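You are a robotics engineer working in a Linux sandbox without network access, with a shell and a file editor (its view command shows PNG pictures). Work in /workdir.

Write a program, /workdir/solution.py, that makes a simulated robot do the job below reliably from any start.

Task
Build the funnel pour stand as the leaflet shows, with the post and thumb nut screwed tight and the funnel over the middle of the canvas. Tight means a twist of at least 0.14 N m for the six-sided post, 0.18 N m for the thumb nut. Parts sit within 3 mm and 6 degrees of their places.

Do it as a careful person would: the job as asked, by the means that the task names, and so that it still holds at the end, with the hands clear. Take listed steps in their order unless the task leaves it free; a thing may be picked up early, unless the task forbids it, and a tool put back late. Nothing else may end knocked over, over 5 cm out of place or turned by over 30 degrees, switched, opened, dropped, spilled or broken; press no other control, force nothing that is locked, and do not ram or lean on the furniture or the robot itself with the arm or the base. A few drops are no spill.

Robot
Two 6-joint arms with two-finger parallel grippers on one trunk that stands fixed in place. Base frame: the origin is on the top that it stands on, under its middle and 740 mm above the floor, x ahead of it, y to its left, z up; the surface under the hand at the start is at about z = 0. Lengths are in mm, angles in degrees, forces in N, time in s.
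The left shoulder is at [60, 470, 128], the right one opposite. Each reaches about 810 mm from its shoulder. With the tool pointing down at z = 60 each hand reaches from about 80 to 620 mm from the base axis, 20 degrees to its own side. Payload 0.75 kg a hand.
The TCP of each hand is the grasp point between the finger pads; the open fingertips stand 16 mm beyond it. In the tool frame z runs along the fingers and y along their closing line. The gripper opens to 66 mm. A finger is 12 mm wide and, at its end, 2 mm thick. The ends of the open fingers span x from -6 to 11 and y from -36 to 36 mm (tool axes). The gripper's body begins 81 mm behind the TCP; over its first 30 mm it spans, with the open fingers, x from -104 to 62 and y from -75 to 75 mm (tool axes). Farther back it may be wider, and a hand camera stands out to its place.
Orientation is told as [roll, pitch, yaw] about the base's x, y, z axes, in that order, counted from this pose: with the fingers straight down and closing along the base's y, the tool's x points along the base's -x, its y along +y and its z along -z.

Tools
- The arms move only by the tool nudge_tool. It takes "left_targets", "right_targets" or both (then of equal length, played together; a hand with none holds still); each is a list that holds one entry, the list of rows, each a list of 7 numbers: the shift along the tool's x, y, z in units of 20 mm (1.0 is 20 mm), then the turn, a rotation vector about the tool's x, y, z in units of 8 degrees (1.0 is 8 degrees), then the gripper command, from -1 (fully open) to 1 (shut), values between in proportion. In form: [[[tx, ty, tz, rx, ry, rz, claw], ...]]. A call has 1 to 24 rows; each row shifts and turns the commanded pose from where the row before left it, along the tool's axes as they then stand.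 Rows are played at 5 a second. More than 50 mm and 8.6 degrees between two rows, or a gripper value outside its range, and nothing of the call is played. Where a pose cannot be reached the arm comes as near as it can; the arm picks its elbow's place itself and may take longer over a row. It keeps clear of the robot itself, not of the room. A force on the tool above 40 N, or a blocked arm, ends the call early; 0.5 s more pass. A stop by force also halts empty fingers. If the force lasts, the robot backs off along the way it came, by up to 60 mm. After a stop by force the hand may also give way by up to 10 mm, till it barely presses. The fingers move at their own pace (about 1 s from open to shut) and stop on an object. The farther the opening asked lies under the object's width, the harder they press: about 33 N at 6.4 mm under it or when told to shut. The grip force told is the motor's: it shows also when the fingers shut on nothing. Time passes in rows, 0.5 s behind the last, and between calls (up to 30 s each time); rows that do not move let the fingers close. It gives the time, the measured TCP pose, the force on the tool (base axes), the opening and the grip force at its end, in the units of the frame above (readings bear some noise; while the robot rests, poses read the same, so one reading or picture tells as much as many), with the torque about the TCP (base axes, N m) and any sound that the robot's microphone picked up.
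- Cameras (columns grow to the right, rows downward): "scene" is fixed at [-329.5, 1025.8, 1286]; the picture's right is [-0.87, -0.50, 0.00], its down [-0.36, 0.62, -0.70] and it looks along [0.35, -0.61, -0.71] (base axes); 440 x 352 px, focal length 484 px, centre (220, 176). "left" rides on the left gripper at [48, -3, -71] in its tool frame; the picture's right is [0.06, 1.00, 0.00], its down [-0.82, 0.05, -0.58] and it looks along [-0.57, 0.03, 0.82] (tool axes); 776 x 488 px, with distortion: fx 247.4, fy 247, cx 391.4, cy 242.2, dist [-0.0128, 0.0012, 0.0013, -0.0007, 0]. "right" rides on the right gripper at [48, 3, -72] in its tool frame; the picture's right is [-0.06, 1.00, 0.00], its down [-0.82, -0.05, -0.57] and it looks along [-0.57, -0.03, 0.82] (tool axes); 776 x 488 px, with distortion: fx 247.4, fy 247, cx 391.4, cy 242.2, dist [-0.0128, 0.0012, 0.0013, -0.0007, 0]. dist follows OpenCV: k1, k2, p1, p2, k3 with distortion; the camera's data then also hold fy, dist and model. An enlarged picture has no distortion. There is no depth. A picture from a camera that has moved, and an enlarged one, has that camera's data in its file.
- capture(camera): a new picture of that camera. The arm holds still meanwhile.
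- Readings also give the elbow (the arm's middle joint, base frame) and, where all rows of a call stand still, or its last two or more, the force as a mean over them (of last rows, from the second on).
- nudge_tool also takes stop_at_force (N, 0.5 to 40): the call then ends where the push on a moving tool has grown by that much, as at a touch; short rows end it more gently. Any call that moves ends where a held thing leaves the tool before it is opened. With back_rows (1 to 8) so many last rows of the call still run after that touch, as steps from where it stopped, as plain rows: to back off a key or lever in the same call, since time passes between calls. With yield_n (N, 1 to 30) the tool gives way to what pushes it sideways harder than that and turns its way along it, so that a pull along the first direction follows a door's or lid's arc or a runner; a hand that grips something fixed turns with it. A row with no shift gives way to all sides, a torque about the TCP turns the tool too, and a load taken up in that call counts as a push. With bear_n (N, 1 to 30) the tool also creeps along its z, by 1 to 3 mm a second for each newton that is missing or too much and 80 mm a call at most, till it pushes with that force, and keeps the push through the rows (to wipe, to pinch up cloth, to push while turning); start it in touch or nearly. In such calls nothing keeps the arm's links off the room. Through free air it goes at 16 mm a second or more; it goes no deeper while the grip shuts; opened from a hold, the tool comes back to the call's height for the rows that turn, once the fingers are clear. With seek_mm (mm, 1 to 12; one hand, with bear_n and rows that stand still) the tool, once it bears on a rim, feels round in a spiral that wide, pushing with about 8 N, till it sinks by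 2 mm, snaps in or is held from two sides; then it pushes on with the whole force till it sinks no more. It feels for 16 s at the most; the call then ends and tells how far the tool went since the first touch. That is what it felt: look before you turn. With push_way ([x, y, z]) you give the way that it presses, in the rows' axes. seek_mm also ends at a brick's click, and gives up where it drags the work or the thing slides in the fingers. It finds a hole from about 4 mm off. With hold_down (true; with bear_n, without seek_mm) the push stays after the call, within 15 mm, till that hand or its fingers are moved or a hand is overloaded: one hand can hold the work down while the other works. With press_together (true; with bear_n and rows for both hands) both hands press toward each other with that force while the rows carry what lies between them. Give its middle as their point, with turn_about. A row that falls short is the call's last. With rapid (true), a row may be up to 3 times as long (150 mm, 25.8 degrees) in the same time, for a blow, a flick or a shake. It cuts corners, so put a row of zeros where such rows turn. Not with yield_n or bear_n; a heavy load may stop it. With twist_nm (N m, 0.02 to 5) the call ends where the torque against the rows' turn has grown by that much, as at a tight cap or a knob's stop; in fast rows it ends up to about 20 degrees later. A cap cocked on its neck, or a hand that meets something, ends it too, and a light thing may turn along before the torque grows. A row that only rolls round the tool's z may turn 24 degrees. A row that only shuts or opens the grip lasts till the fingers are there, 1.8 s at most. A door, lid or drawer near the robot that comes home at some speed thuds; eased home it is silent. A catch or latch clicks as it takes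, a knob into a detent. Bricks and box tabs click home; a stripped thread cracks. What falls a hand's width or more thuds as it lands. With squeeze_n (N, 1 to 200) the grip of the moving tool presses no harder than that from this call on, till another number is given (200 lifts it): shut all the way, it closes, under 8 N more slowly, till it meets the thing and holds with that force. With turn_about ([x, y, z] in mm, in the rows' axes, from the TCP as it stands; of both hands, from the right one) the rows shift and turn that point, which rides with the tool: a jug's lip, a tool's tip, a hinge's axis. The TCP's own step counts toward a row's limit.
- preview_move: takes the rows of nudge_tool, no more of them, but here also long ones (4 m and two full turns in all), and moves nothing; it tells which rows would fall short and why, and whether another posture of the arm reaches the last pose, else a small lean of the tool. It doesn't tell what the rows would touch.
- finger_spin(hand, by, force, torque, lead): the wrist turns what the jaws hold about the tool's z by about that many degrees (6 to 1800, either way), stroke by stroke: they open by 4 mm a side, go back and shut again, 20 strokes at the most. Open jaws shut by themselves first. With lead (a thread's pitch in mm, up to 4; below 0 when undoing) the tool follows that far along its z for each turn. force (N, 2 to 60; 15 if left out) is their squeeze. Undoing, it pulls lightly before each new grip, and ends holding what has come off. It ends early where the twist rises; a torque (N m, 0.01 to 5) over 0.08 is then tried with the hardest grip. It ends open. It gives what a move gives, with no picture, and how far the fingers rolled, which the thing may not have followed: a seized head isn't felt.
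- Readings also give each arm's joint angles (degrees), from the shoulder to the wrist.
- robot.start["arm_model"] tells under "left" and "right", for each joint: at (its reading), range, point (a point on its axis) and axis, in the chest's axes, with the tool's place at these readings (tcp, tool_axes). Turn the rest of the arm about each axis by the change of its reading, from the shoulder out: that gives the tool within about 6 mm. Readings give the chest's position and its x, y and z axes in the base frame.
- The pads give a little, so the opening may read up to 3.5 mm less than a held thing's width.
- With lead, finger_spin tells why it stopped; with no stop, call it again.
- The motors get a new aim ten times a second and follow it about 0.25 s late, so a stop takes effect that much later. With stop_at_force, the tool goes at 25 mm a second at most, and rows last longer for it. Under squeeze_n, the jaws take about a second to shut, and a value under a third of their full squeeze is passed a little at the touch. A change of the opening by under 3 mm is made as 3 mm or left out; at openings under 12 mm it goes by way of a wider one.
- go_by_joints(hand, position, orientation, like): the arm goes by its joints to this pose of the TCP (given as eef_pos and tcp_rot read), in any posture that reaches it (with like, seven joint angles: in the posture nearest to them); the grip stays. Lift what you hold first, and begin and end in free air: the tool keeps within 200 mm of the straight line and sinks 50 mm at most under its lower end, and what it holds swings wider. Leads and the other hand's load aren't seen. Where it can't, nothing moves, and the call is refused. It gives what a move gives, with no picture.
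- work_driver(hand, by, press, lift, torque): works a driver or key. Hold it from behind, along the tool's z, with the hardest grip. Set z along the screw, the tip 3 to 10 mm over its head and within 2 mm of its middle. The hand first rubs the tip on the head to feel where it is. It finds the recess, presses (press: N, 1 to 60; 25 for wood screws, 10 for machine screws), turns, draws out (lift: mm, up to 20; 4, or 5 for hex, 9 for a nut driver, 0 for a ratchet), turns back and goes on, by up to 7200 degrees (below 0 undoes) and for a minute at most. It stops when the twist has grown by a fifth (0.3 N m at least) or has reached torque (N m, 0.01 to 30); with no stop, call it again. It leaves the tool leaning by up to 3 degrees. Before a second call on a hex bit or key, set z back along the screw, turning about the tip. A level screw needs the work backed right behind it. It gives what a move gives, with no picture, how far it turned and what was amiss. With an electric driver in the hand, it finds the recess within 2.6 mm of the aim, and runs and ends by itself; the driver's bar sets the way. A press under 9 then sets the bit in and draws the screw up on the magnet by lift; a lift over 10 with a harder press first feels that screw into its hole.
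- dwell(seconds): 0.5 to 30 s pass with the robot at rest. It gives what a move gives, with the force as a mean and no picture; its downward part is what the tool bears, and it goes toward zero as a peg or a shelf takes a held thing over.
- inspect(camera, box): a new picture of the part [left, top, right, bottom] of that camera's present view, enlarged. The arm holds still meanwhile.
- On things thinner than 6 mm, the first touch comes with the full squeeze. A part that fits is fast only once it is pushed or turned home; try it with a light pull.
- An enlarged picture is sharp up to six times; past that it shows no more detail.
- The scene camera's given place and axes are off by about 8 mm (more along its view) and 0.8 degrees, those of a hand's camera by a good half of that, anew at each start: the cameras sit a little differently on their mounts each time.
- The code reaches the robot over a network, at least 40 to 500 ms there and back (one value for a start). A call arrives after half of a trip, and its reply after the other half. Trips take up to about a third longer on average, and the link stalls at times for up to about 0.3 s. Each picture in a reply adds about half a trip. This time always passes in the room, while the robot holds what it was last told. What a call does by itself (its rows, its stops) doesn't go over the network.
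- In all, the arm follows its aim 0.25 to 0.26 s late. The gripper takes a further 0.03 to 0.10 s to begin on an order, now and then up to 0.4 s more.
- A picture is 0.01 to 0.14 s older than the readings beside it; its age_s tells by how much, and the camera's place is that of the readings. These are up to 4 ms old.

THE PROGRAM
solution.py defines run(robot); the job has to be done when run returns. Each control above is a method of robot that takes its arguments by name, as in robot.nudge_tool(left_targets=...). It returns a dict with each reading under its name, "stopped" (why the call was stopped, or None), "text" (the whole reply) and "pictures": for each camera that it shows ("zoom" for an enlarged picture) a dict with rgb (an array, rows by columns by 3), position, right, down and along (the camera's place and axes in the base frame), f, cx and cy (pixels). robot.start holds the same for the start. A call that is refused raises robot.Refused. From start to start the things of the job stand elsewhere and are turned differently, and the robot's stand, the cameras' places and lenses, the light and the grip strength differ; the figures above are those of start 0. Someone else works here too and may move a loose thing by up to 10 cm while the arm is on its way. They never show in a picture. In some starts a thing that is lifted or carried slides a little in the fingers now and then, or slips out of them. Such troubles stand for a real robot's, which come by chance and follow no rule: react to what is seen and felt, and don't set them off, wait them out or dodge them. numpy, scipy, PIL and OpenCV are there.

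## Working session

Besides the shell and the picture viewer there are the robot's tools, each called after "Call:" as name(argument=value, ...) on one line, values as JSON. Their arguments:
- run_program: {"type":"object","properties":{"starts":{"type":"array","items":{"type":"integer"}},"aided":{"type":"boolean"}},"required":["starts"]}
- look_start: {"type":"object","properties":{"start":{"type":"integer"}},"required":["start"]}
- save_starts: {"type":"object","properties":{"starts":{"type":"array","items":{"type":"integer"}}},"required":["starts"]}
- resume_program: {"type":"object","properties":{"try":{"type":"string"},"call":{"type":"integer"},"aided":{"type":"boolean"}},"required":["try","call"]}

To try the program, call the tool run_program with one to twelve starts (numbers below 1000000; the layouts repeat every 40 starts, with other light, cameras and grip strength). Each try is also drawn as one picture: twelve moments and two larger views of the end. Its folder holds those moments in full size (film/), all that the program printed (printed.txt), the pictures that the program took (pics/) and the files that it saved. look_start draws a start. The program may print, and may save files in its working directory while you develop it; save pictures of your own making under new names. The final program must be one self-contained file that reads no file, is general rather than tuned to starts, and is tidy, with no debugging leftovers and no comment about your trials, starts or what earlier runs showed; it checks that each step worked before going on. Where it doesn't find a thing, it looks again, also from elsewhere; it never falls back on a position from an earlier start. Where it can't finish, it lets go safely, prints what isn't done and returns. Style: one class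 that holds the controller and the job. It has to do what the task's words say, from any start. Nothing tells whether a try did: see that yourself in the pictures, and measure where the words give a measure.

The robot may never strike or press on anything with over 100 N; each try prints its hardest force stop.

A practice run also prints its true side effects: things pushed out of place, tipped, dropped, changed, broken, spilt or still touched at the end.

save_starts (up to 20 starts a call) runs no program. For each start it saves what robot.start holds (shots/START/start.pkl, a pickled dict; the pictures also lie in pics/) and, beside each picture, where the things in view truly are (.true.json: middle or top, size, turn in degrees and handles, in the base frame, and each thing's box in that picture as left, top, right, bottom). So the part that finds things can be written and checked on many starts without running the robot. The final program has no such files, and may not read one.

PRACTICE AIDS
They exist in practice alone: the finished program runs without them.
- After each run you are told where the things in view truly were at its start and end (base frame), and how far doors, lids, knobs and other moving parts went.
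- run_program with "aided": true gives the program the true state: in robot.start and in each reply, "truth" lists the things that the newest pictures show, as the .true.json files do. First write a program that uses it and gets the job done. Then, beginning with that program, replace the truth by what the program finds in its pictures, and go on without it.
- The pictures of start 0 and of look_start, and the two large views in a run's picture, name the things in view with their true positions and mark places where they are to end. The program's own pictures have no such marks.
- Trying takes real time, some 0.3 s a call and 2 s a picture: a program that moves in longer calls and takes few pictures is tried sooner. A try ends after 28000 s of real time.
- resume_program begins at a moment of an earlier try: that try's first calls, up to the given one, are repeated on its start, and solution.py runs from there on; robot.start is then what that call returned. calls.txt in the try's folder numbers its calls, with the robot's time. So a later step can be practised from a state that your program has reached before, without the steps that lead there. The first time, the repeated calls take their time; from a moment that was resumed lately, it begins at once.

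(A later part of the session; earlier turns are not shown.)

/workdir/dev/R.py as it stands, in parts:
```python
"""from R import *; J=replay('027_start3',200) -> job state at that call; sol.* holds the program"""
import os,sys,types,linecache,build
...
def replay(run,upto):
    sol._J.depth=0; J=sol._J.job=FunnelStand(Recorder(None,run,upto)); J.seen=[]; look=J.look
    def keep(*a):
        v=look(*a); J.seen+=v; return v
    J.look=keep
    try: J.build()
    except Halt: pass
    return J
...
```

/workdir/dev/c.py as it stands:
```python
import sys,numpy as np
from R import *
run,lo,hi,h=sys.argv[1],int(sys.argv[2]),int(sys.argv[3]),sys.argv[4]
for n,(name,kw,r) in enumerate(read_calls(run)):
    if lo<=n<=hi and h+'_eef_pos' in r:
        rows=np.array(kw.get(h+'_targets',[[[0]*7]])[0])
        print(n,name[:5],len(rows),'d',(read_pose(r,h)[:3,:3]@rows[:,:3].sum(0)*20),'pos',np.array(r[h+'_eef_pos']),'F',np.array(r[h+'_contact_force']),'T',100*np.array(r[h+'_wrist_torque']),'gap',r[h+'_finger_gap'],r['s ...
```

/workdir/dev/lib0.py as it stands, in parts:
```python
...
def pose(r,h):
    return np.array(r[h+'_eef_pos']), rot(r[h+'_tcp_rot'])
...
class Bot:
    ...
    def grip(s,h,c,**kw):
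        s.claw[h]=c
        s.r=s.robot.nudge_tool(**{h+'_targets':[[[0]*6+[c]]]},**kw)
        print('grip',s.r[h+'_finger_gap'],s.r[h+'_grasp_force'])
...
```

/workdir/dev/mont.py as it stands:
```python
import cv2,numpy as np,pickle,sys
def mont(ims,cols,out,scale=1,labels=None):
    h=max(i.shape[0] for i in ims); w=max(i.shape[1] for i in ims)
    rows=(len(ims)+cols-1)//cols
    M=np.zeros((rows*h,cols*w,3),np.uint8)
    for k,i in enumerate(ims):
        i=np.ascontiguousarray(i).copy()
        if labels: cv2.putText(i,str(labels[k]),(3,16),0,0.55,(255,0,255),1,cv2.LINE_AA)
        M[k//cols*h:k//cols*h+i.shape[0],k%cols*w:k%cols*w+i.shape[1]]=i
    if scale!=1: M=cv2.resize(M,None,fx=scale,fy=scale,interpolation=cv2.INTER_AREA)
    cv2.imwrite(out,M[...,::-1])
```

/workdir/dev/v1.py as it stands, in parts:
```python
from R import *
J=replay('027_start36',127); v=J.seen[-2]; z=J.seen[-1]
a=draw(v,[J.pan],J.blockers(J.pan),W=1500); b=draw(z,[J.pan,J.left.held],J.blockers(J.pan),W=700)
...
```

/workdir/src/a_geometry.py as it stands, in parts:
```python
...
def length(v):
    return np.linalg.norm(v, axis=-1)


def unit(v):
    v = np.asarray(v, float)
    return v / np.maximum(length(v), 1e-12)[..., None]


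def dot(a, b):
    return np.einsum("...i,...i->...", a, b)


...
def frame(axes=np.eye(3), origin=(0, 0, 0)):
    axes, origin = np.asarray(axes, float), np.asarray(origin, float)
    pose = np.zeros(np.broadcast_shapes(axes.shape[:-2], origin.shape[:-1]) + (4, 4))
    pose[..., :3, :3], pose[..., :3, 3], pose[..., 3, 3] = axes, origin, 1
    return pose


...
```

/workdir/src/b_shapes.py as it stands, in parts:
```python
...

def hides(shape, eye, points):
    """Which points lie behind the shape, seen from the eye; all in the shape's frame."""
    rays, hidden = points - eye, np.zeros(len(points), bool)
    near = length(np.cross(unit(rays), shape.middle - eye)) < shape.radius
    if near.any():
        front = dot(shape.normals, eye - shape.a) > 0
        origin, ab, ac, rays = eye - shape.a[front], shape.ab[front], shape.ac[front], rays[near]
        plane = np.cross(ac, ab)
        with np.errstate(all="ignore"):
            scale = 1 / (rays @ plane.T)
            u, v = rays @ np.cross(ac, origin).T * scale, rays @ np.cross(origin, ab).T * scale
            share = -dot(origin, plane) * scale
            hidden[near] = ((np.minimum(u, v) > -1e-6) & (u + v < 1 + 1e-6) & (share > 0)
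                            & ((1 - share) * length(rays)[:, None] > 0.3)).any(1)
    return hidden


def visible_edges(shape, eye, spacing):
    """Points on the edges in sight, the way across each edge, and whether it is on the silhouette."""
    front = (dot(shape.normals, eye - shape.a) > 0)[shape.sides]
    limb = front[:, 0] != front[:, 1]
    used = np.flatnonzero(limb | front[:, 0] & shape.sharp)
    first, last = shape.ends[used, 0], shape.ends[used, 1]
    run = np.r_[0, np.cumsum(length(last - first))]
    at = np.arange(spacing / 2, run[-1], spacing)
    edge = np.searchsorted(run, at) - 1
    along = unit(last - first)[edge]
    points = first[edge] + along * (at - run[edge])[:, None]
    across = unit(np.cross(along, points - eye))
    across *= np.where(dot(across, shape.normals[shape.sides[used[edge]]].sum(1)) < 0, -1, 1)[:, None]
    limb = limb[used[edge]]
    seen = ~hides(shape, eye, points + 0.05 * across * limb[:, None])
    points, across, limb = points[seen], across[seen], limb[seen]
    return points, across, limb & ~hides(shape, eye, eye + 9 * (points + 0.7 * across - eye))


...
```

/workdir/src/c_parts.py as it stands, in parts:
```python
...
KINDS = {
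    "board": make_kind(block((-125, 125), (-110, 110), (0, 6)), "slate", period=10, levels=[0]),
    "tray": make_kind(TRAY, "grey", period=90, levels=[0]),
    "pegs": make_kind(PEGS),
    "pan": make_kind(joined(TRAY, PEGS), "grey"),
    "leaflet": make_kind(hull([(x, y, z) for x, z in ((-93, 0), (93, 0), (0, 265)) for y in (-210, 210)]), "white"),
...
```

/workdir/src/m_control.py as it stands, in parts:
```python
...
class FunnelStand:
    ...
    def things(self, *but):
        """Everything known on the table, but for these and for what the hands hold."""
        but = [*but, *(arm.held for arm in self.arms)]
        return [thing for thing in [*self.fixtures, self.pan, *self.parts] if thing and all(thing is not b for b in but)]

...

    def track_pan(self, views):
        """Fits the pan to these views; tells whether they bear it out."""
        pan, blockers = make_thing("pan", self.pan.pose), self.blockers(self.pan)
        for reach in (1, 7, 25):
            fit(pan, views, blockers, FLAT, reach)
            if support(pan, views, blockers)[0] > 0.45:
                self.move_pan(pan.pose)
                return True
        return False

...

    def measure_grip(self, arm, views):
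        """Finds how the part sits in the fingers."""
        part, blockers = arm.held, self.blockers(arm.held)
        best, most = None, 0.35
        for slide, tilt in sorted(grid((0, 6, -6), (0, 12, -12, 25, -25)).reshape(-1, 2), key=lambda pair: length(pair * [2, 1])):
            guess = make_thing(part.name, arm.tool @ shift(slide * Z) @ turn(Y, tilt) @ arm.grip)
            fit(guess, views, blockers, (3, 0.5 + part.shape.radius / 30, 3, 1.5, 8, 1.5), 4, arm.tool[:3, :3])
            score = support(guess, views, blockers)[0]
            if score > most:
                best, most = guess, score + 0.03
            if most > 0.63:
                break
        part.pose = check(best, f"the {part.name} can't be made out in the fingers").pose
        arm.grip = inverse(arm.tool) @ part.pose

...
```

View /workdir/pics/a.png

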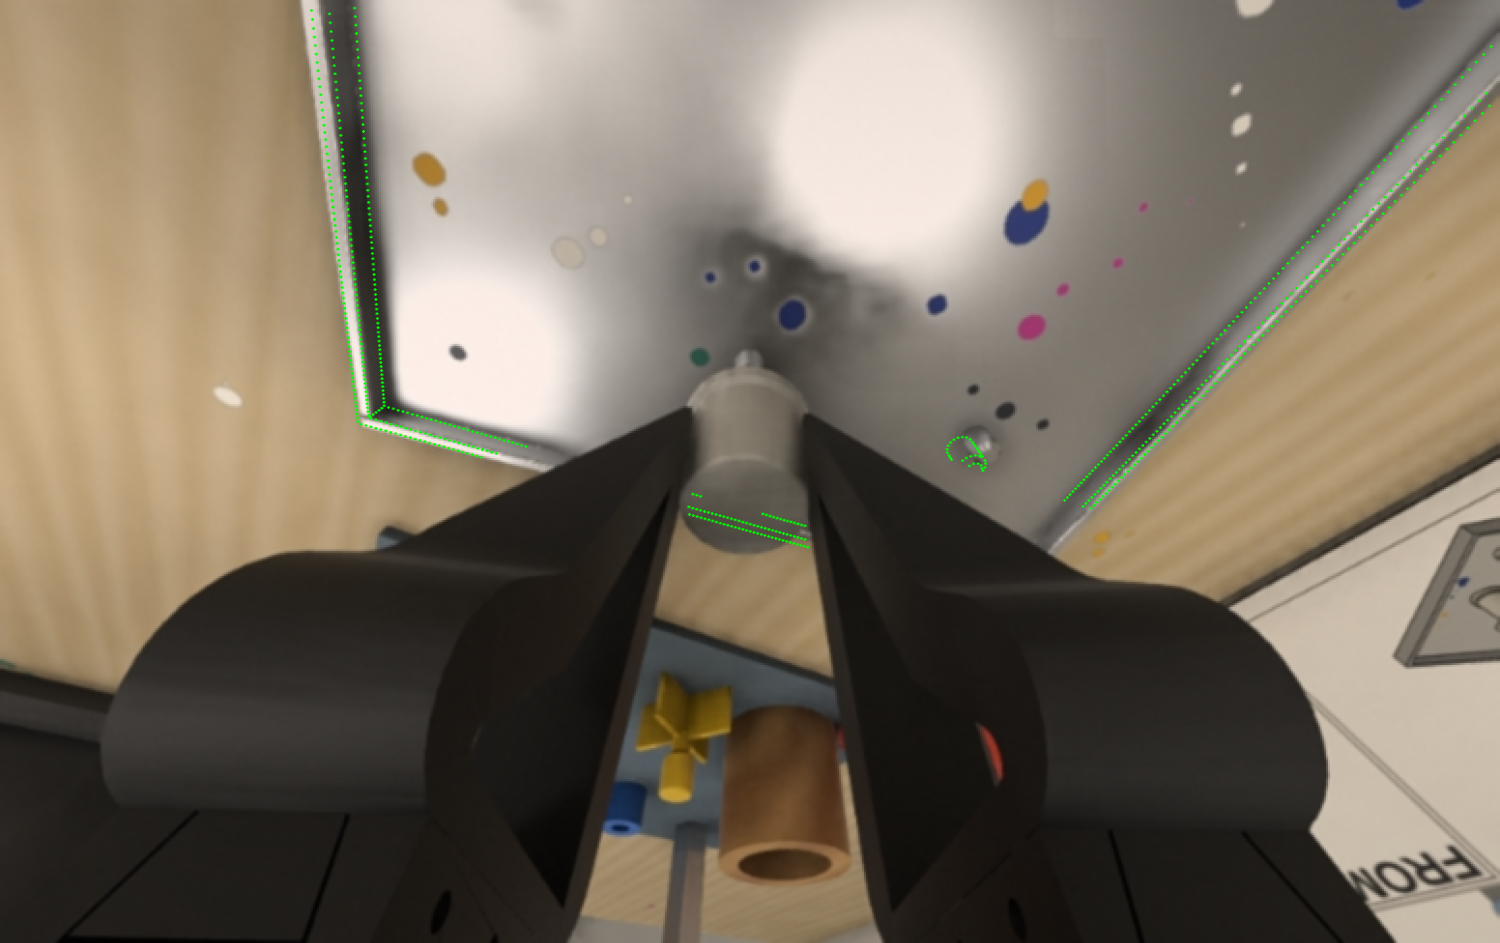

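```bash
cd /workdir && python3 - <<'EOF'
p='/workdir/src/b_shapes.py'; s=open(p).read()
a=s.index('def hides'); b=s.index('def visible_edges')
s=s[:a]+'''def hides(shape, eye, points):
    """Which points lie behind the shape, seen from the eye; all in the shape's frame."""
    rays, hidden, to_middle = points - eye, np.zeros(len(points), bool), shape.middle - eye
    spans = length(rays)
    along = np.clip(rays @ to_middle / spans, 0, spans)
    near = np.flatnonzero(along * (along - 2 * rays @ to_middle / spans) + to_middle @ to_middle < shape.radius ** 2)
    if len(near):
        front = dot(shape.normals, eye - shape.a) > 0
        origin, ab, ac = eye - shape.a[front], shape.ab[front], shape.ac[front]
        planes = np.array([np.cross(ac, ab).T, np.cross(ac, origin).T, np.cross(origin, ab).T], np.float32)
        height = -dot(origin, planes[0].T).astype(np.float32)
        for some in np.array_split(near, 1 + len(near) // 1000):
            scale, u, v = rays[some].astype(np.float32) @ planes
            hidden[some] = ((np.minimum(u, v) > -1e-5 * scale) & (u + v < (1 + 1e-5) * scale)
                            & (-height < scale * (1 - 0.3 / spans[some, None]).astype(np.float32))).any(1)
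    return hidden


'''+s[b:]
open(p,'w').write(s)
EOF
cd dev && cat > v2.py <<'EOF'
from R import *
def old(shape, eye, points):
    rays, hidden = points - eye, np.zeros(len(points), bool)
    near = length(np.cross(unit(rays), shape.middle - eye)) < shape.radius
    if near.any():
        front = dot(shape.normals, eye - shape.a) > 0
        origin, ab, ac, rays = eye - shape.a[front], shape.ab[front], shape.ac[front], rays[near]
        plane = np.cross(ac, ab)
        with np.errstate(all="ignore"):
            scale = 1 / (rays @ plane.T)
            u, v = rays @ np.cross(ac, origin).T * scale, rays @ np.cross(origin, ab).T * scale
            share = -dot(origin, plane) * scale
            hidden[near] = ((np.minimum(u, v) > -1e-6) & (u + v < 1 + 1e-6) & (share > 0)
                            & ((1 - share) * length(rays)[:, None] > 0.3)).any(1)
    return hidden
rng=np.random.default_rng(0)
for n in ('funnel','pan','post','ring arm'):
    sh=KINDS[n].shape; eye=np.array([60,40,150.]); P=np.vstack([rng.normal(0,50,(8000,3)),KINDS[n].skin])
    t=time.time(); a=old(sh,eye,P); t1=time.time(); b=hides(sh,eye,P); print(n,a.sum(),b.sum(),(a!=b).sum(),t1-t,time.time()-t1)
EOF
python3 v2.py
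```

```text
funnel 3249 3998 749 0.08158087730407715 0.005324840545654297
pan 8553 14838 6285 0.12083005905151367 0.00769495964050293
post 1481 2089 608 0.008060216903686523 0.0019953250885009766
ring arm 1513 2264 751 0.014018774032592773 0.0041735172271728516
```

```bash
cd /workdir && sed -i 's/& (-height < scale/\& (height < scale/' src/b_shapes.py && cd dev && python3 v2.py && cat > v3.py <<'EOF'
from R import *
import copy
# dump the situations of the runs for quick offline work
for run in ('027_start36','027_start3'):
    S=[]
    def snap(name):
        fn=getattr(FunnelStand,name)
        def f(J,*a,**k):
            views=[x for x in a if isinstance(x,list)][0]
            S.append(dict(kind=name,n=J.robot.n,views=copy.deepcopy(views),things=[(t.name,t.pose.copy(),t.built) for t in J.things()],held=[(x.held.name,x.tool.copy(),x.grip.copy()) for x in J.arms if x.held],part=[(x.name,x.pose.copy()) for x in a if hasattr(x,'skin')]))
            return fn(J,*a,**k)
        setattr(FunnelStand,name,f); return fn
    olds={n:snap(n) for n in ('track_pan','measure_grip','detect')}
    J=replay(run,640 if run.endswith('t3') else 700)
    for n,f in olds.items(): setattr(FunnelStand,n,f)
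    S=[s for s in S if s['n']>70]; print(run,J.robot.n,len(S)); pickle.dump(S,open('/tmp/%s.snap'%run,'wb'))
EOF
time python3 v3.py; tail -3 /tmp/replay.txt
```

```text
funnel 3249 3249 0 0.0777587890625 0.006651878356933594
pan 8553 8553 0 0.11054539680480957 0.007833480834960938
post 1481 1481 0 0.007473945617675781 0.0018627643585205078
ring arm 1513 1513 0 0.013367891311645508 0.003912925720214844
Setback: a pose is out of reach
Setback: a pose is out of reach
Setback: a pose is out of reach
027_start36 102 1
Setback: the riser won't go on
Setback: the pan has moved
027_start3 488 46
#474    plan_move left 0.0 pick [158.5 197.6  24.3] lean 0>-72 place [194.1 -58.1  32. ] lean 0>40  
#478    confirm [158.7 197.2   0.5] t0 h-163 0.87 
#488    REPLAY DIVERGED nudge_tool dwellTraceback (most recent call last):
  File "/workdir/dev/v3.py", line 16, in <module>
    S=[s for s in S if s['n']>70]; print(run,J.robot.n,len(S)); pickle.dump(S,open('/tmp/%s.snap'%run,'wb'))
                                                                ~~~~~~~~~~~^^^^^^^^^^^^^^^^^^^^^^^^^^^^^^^^^
_pickle.PicklingError: Can't pickle <function <lambda> at 0x7f04903baf20>: attribute lookup <lambda> on sol failed

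real	1m3.548s
user	1m13.111s
sys	0m0.864s
```

```bash
cd /workdir && cut -c1-170 runs/027_start36/out.txt | sed -n '106,150p' | grep -v 'insert\|on_seat False'; cd dev; python3 c.py 027_start3 525 545 left
```

```text
#398  recover
#399    set_down left
#403      measure_grip in tool [ 7.  -0.4 24.1] axis [-41.4  -0.  -91. ] 0.78 
#407  install riser
#416    find riser [411.7 208.9   6.4] t1 h145 0.80/0.92 
#416    plan_move left 0.0 pick [411.6 208.7  30.4] lean 0>-117 place [314.   85.2  32. ] lean 0>-70  
#421    confirm [410.9 208.2   6.4] t0 h-103 0.92 
#427    take_hold riser in tool [-0.1 -0.7 24.8] F[-2.3  1.7  4.2] gap 22.8 
#432      track_pan True [267.7  14.8   0. ] t0 h102 0.48 
#432      measure_grip in tool [-0.3 -0.3 25.7] axis [ -4.2   0.1 -99.9] 0.81 
#438      lower True miss [-0.3 -0.5  0.1] F[ 1.7 -2.2 12.9] gap 22.8 
#450    find riser [315.   86.1   8.8] t0 h-45 0.82/-0.03 
#450    on_seat True [ 0.1 -0.   0.8] 
#450  install_canvas
#458    find canvas [282.7 285.3  41.5] t0 h87 0.83/0.87 
#458    move_canvas canvas
#458      plan_canvas 4.6 pick [281.  222.1  49.5] lean 90>77 tilt 30 place [277.1  81.4  46. ] lean 90>-88 tilt 25 (4s)
#463      confirm [282.6 286.   40.8] t0 h86 0.84 
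#468      take_hold canvas in tool [ 14.5 -13.2  59.1] F[ 1.6 -3.  -2.3] gap 16.1 
#477      measure_grip in tool [14.4 -8.3 60.3] axis [  0.  100.   -0.3] 0.87 
#495    find canvas [298.1   3.3  38.5] t0 h101 0.73/0.44 
#495    shove 0.0
#505    = right from [314.  -83.8  60. ] lean 0>-64 to [309.1 -60.5  60. ] 
#514    find canvas [294.5  20.5  38.8] t0 h101 0.73/0.38 
#514    shove 0.0
#527    = left from [356.5  33.5  60. ] lean 0>-64 to [348.1  31.8  60. ] 
#536    find canvas [292.2  20.3  38.7] t0 h102 0.79/0.24 
#536  install post
#546    find post [ 407.1 -359.     4.8] t0 h1 0.73/0.20 
#546    plan_move right 0.0 pick [ 407.3 -359.1   79.8] lean 0>148 place [189.4  -1.7  88.3] lean 0>-64  
#550    confirm [ 407.  -358.7    5. ] t0 h1 0.64 
#555    take_hold post in tool [-0.8  0.3 74.3] F[2.3 0.2 7.4] gap 20.3 
#561      track_pan True [266.9  14.9   0. ] t0 h102 0.58 
#561      measure_grip in tool [-0.3  0.4 73.1] axis [  -0.3    0.9 -100. ] 0.83 
#567      lower False miss [-0.4 -0.3 10.1] F[ 1.1  3.  15.8] gap 20.3 
#572      track_pan True [267.   14.7   0. ] t0 h102 0.62 
#572      measure_grip in tool [-0.2  0.6 73. ] axis [  -0.3    0.6 -100. ] 0.86 
#578      lower False miss [-1.   1.2 10.3] F[ 0.3  4.3 18.4] gap 20.3 
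#583      track_pan True [267.1  14.8   0. ] t0 h102 0.61 
#583      measure_grip in tool [ 1.4  0.7 73. ] axis [  -2.8    0.4 -100. ] 0.83 
#589      lower False miss [-0.9  0.4  9.6] F[ 0.5  4.3 14.5] gap 20.3 
525 nudge 2 d [1.1 9.9 2.5] pos [296.7 194.2  74.3] F [  6.9 -16.3  -4.4] T [19.  4. 10.] gap 66.0 
526 nudge 8 d [  5.5  31.  -18.6] pos [301.8 224.5  56.6] F [  5.7 -13.3  -5.7] T [14. 17. 23.] gap 66.0 
527 nudge 6 d [ 1.  -0.6 20.2] pos [301.6 228.1  74.4] F [-0.8  0.9 -8. ] T [-28.   6.  -2.] gap 66.0 
528 nudge 2 d [0. 0. 0.] pos [303.4 229.2  78.2] F [-0.2 -0.5 -4.1] T [ 3. -8.  2.] gap 16.0 
529 nudge 9 d [-2.1 -1.7 36.1] pos [300.6 227.1 110.3] F [ 0.8 -0.3 -7.9] T [-34.  10.  -5.] gap 15.0 
530 nudge 24 d [ 71.3 -58.1  81. ] pos [307.8 184.4 229.2] F [  8.  -16.    3.5] T [23. -3. 15.] gap 15.0 
531 nudge 24 d [-121.1  -16.4   26. ] pos [220.6  92.1 217.8] F [  7.7 -12.1   4. ] T [ 28.   4. -10.] gap 15.0 
532 nudge 24 d [-15.3  -7.9  74.2] pos [221.9  47.9 296.2] F [-0.7 -2.9  3.9] T [ 10. -23.  12.] gap 15.0 
533 nudge 24 d [-38.3 -14.9 -30.8] pos [221.4  40.2 237.1] F [-0.2  0.6  3.3] T [  9. -12.  -5.] gap 15.0 
534 nudge 24 d [-39.9  -5.7 -29.9] pos [221.9  40.4 180.9] F [ 2.  -0.9  5.1] T [  3.  -6. -28.] gap 15.0 
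535 nudge 24 d [-40.4   2.6 -29.3] pos [221.8  50.2 124.8] F [ 1.3 -1.6  4.6] T [ -7.   2. -26.] gap 15.0 
536 dwell 1 d [0. 0. 0.] pos [221.8  50.3 124.5] F [ 0.8 -0.9  4. ] T [ -6.   0. -25.] gap 15.0 
538 nudge 3 d [ -3.3  -3.6 -14.4] pos [220.8  47.5 109.9] F [ 0.4 -1.3  4.5] T [ 30. -13.   6.] gap 15.0 
539 nudge 2 d [-0.9 -0.5 -0.8] pos [219.8  47.  108.9] F [ 0.6 -0.4  4.3] T [  4.  -4. -15.] gap 15.0 
540 nudge 5 d [-1.2 -0.3 -8.9] pos [218.1  46.4 100.7] F [ 2.2 -2.4  4.7] T [ 28. -16.   2.] gap 15.0 
541 nudge 2 d [0. 0. 0.] pos [217.5  46.9 100.2] F [-0.8  1.4 -1.1] T [-13.  12.   2.] gap 65.6 
542 nudge 15 d [  2.3   3.4 -39.6] pos [218.3  48.4  60.1] F [ 1.2 -0.8  5. ] T [ 22. -11.  -3.] gap 65.6 
543 nudge 4 d [ 0.5  1.9 -5.7] pos [218.2  50.6  53.8] F [-0.4 -0.8  4.3] T [17. -2. 20.] gap 65.6 
544 nudge 7 d [ 5.9 40.4 24.1] pos [225.   90.8  69.6] F [ 5.4 -8.6 -7.6] T [20. -3. 21.] gap 65.6 
545 nudge 24 d [-91.2  60.1  14.1] pos [208.3  16.3 190.6] F [-6.9 13.2 -4.5] T [-18.   1.  17.] gap 65.6 
```

View /workdir/runs/027_start3/film.png

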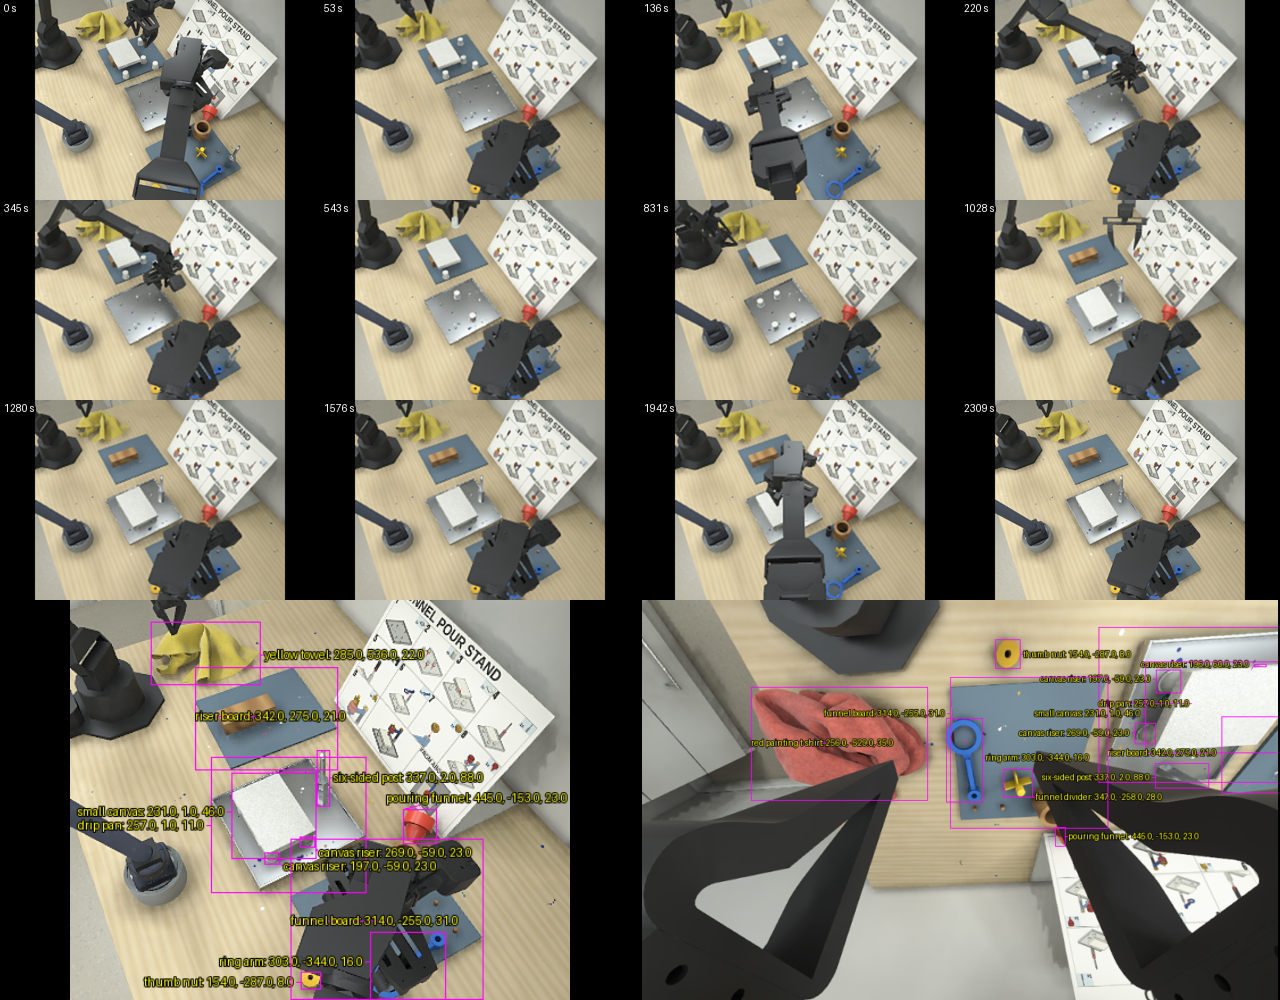

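```bash
cd /workdir; wc -l src/*.py dev/*.py | tail -60; ls runs | tail
```

```text
    20 dev/R.py
    40 dev/S.py
     9 dev/build.py
     7 dev/c.py
    30 dev/kin.py
    48 dev/lib0.py
     3 dev/mk.py
    11 dev/mont.py
    14 dev/p1.py
    27 dev/p10.py
    14 dev/p11.py
    19 dev/p12.py
    24 dev/p2.py
    15 dev/p3.py
    31 dev/p4.py
    14 dev/p5.py
    11 dev/p6.py
    30 dev/p7.py
    16 dev/p8.py
    18 dev/p9.py
    56 dev/pc.py
     8 dev/pics.py
    12 dev/t1.py
     7 dev/t10.py
    30 dev/t11.py
    17 dev/t12.py
    14 dev/t13.py
    17 dev/t14.py
     5 dev/t15.py
    13 dev/t16.py
    16 dev/t17.py
    11 dev/t18.py
     6 dev/t19.py
    75 dev/t2.py
    14 dev/t3.py
   114 dev/t4.py
    26 dev/t5.py
    15 dev/t6.py
    16 dev/t7.py
     8 dev/t8.py
    13 dev/t9.py
    91 dev/tail.py
    10 dev/truth.py
    12 dev/u1.py
    20 dev/u10.py
    17 dev/u11.py
    12 dev/u12.py
    12 dev/u2.py
    48 dev/u3.py
    18 dev/u4.py
    19 dev/u5.py
    29 dev/u6.py
     8 dev/u7.py
    42 dev/u8.py
    24 dev/u9.py
     5 dev/v1.py
    19 dev/v2.py
    16 dev/v3.py
    87 dev/vis.py
  3110 total
025_start22
025_start24
025_start27
025_start28
025_start39
025_start5
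025_start9
026_start39
027_start3
027_start36
```

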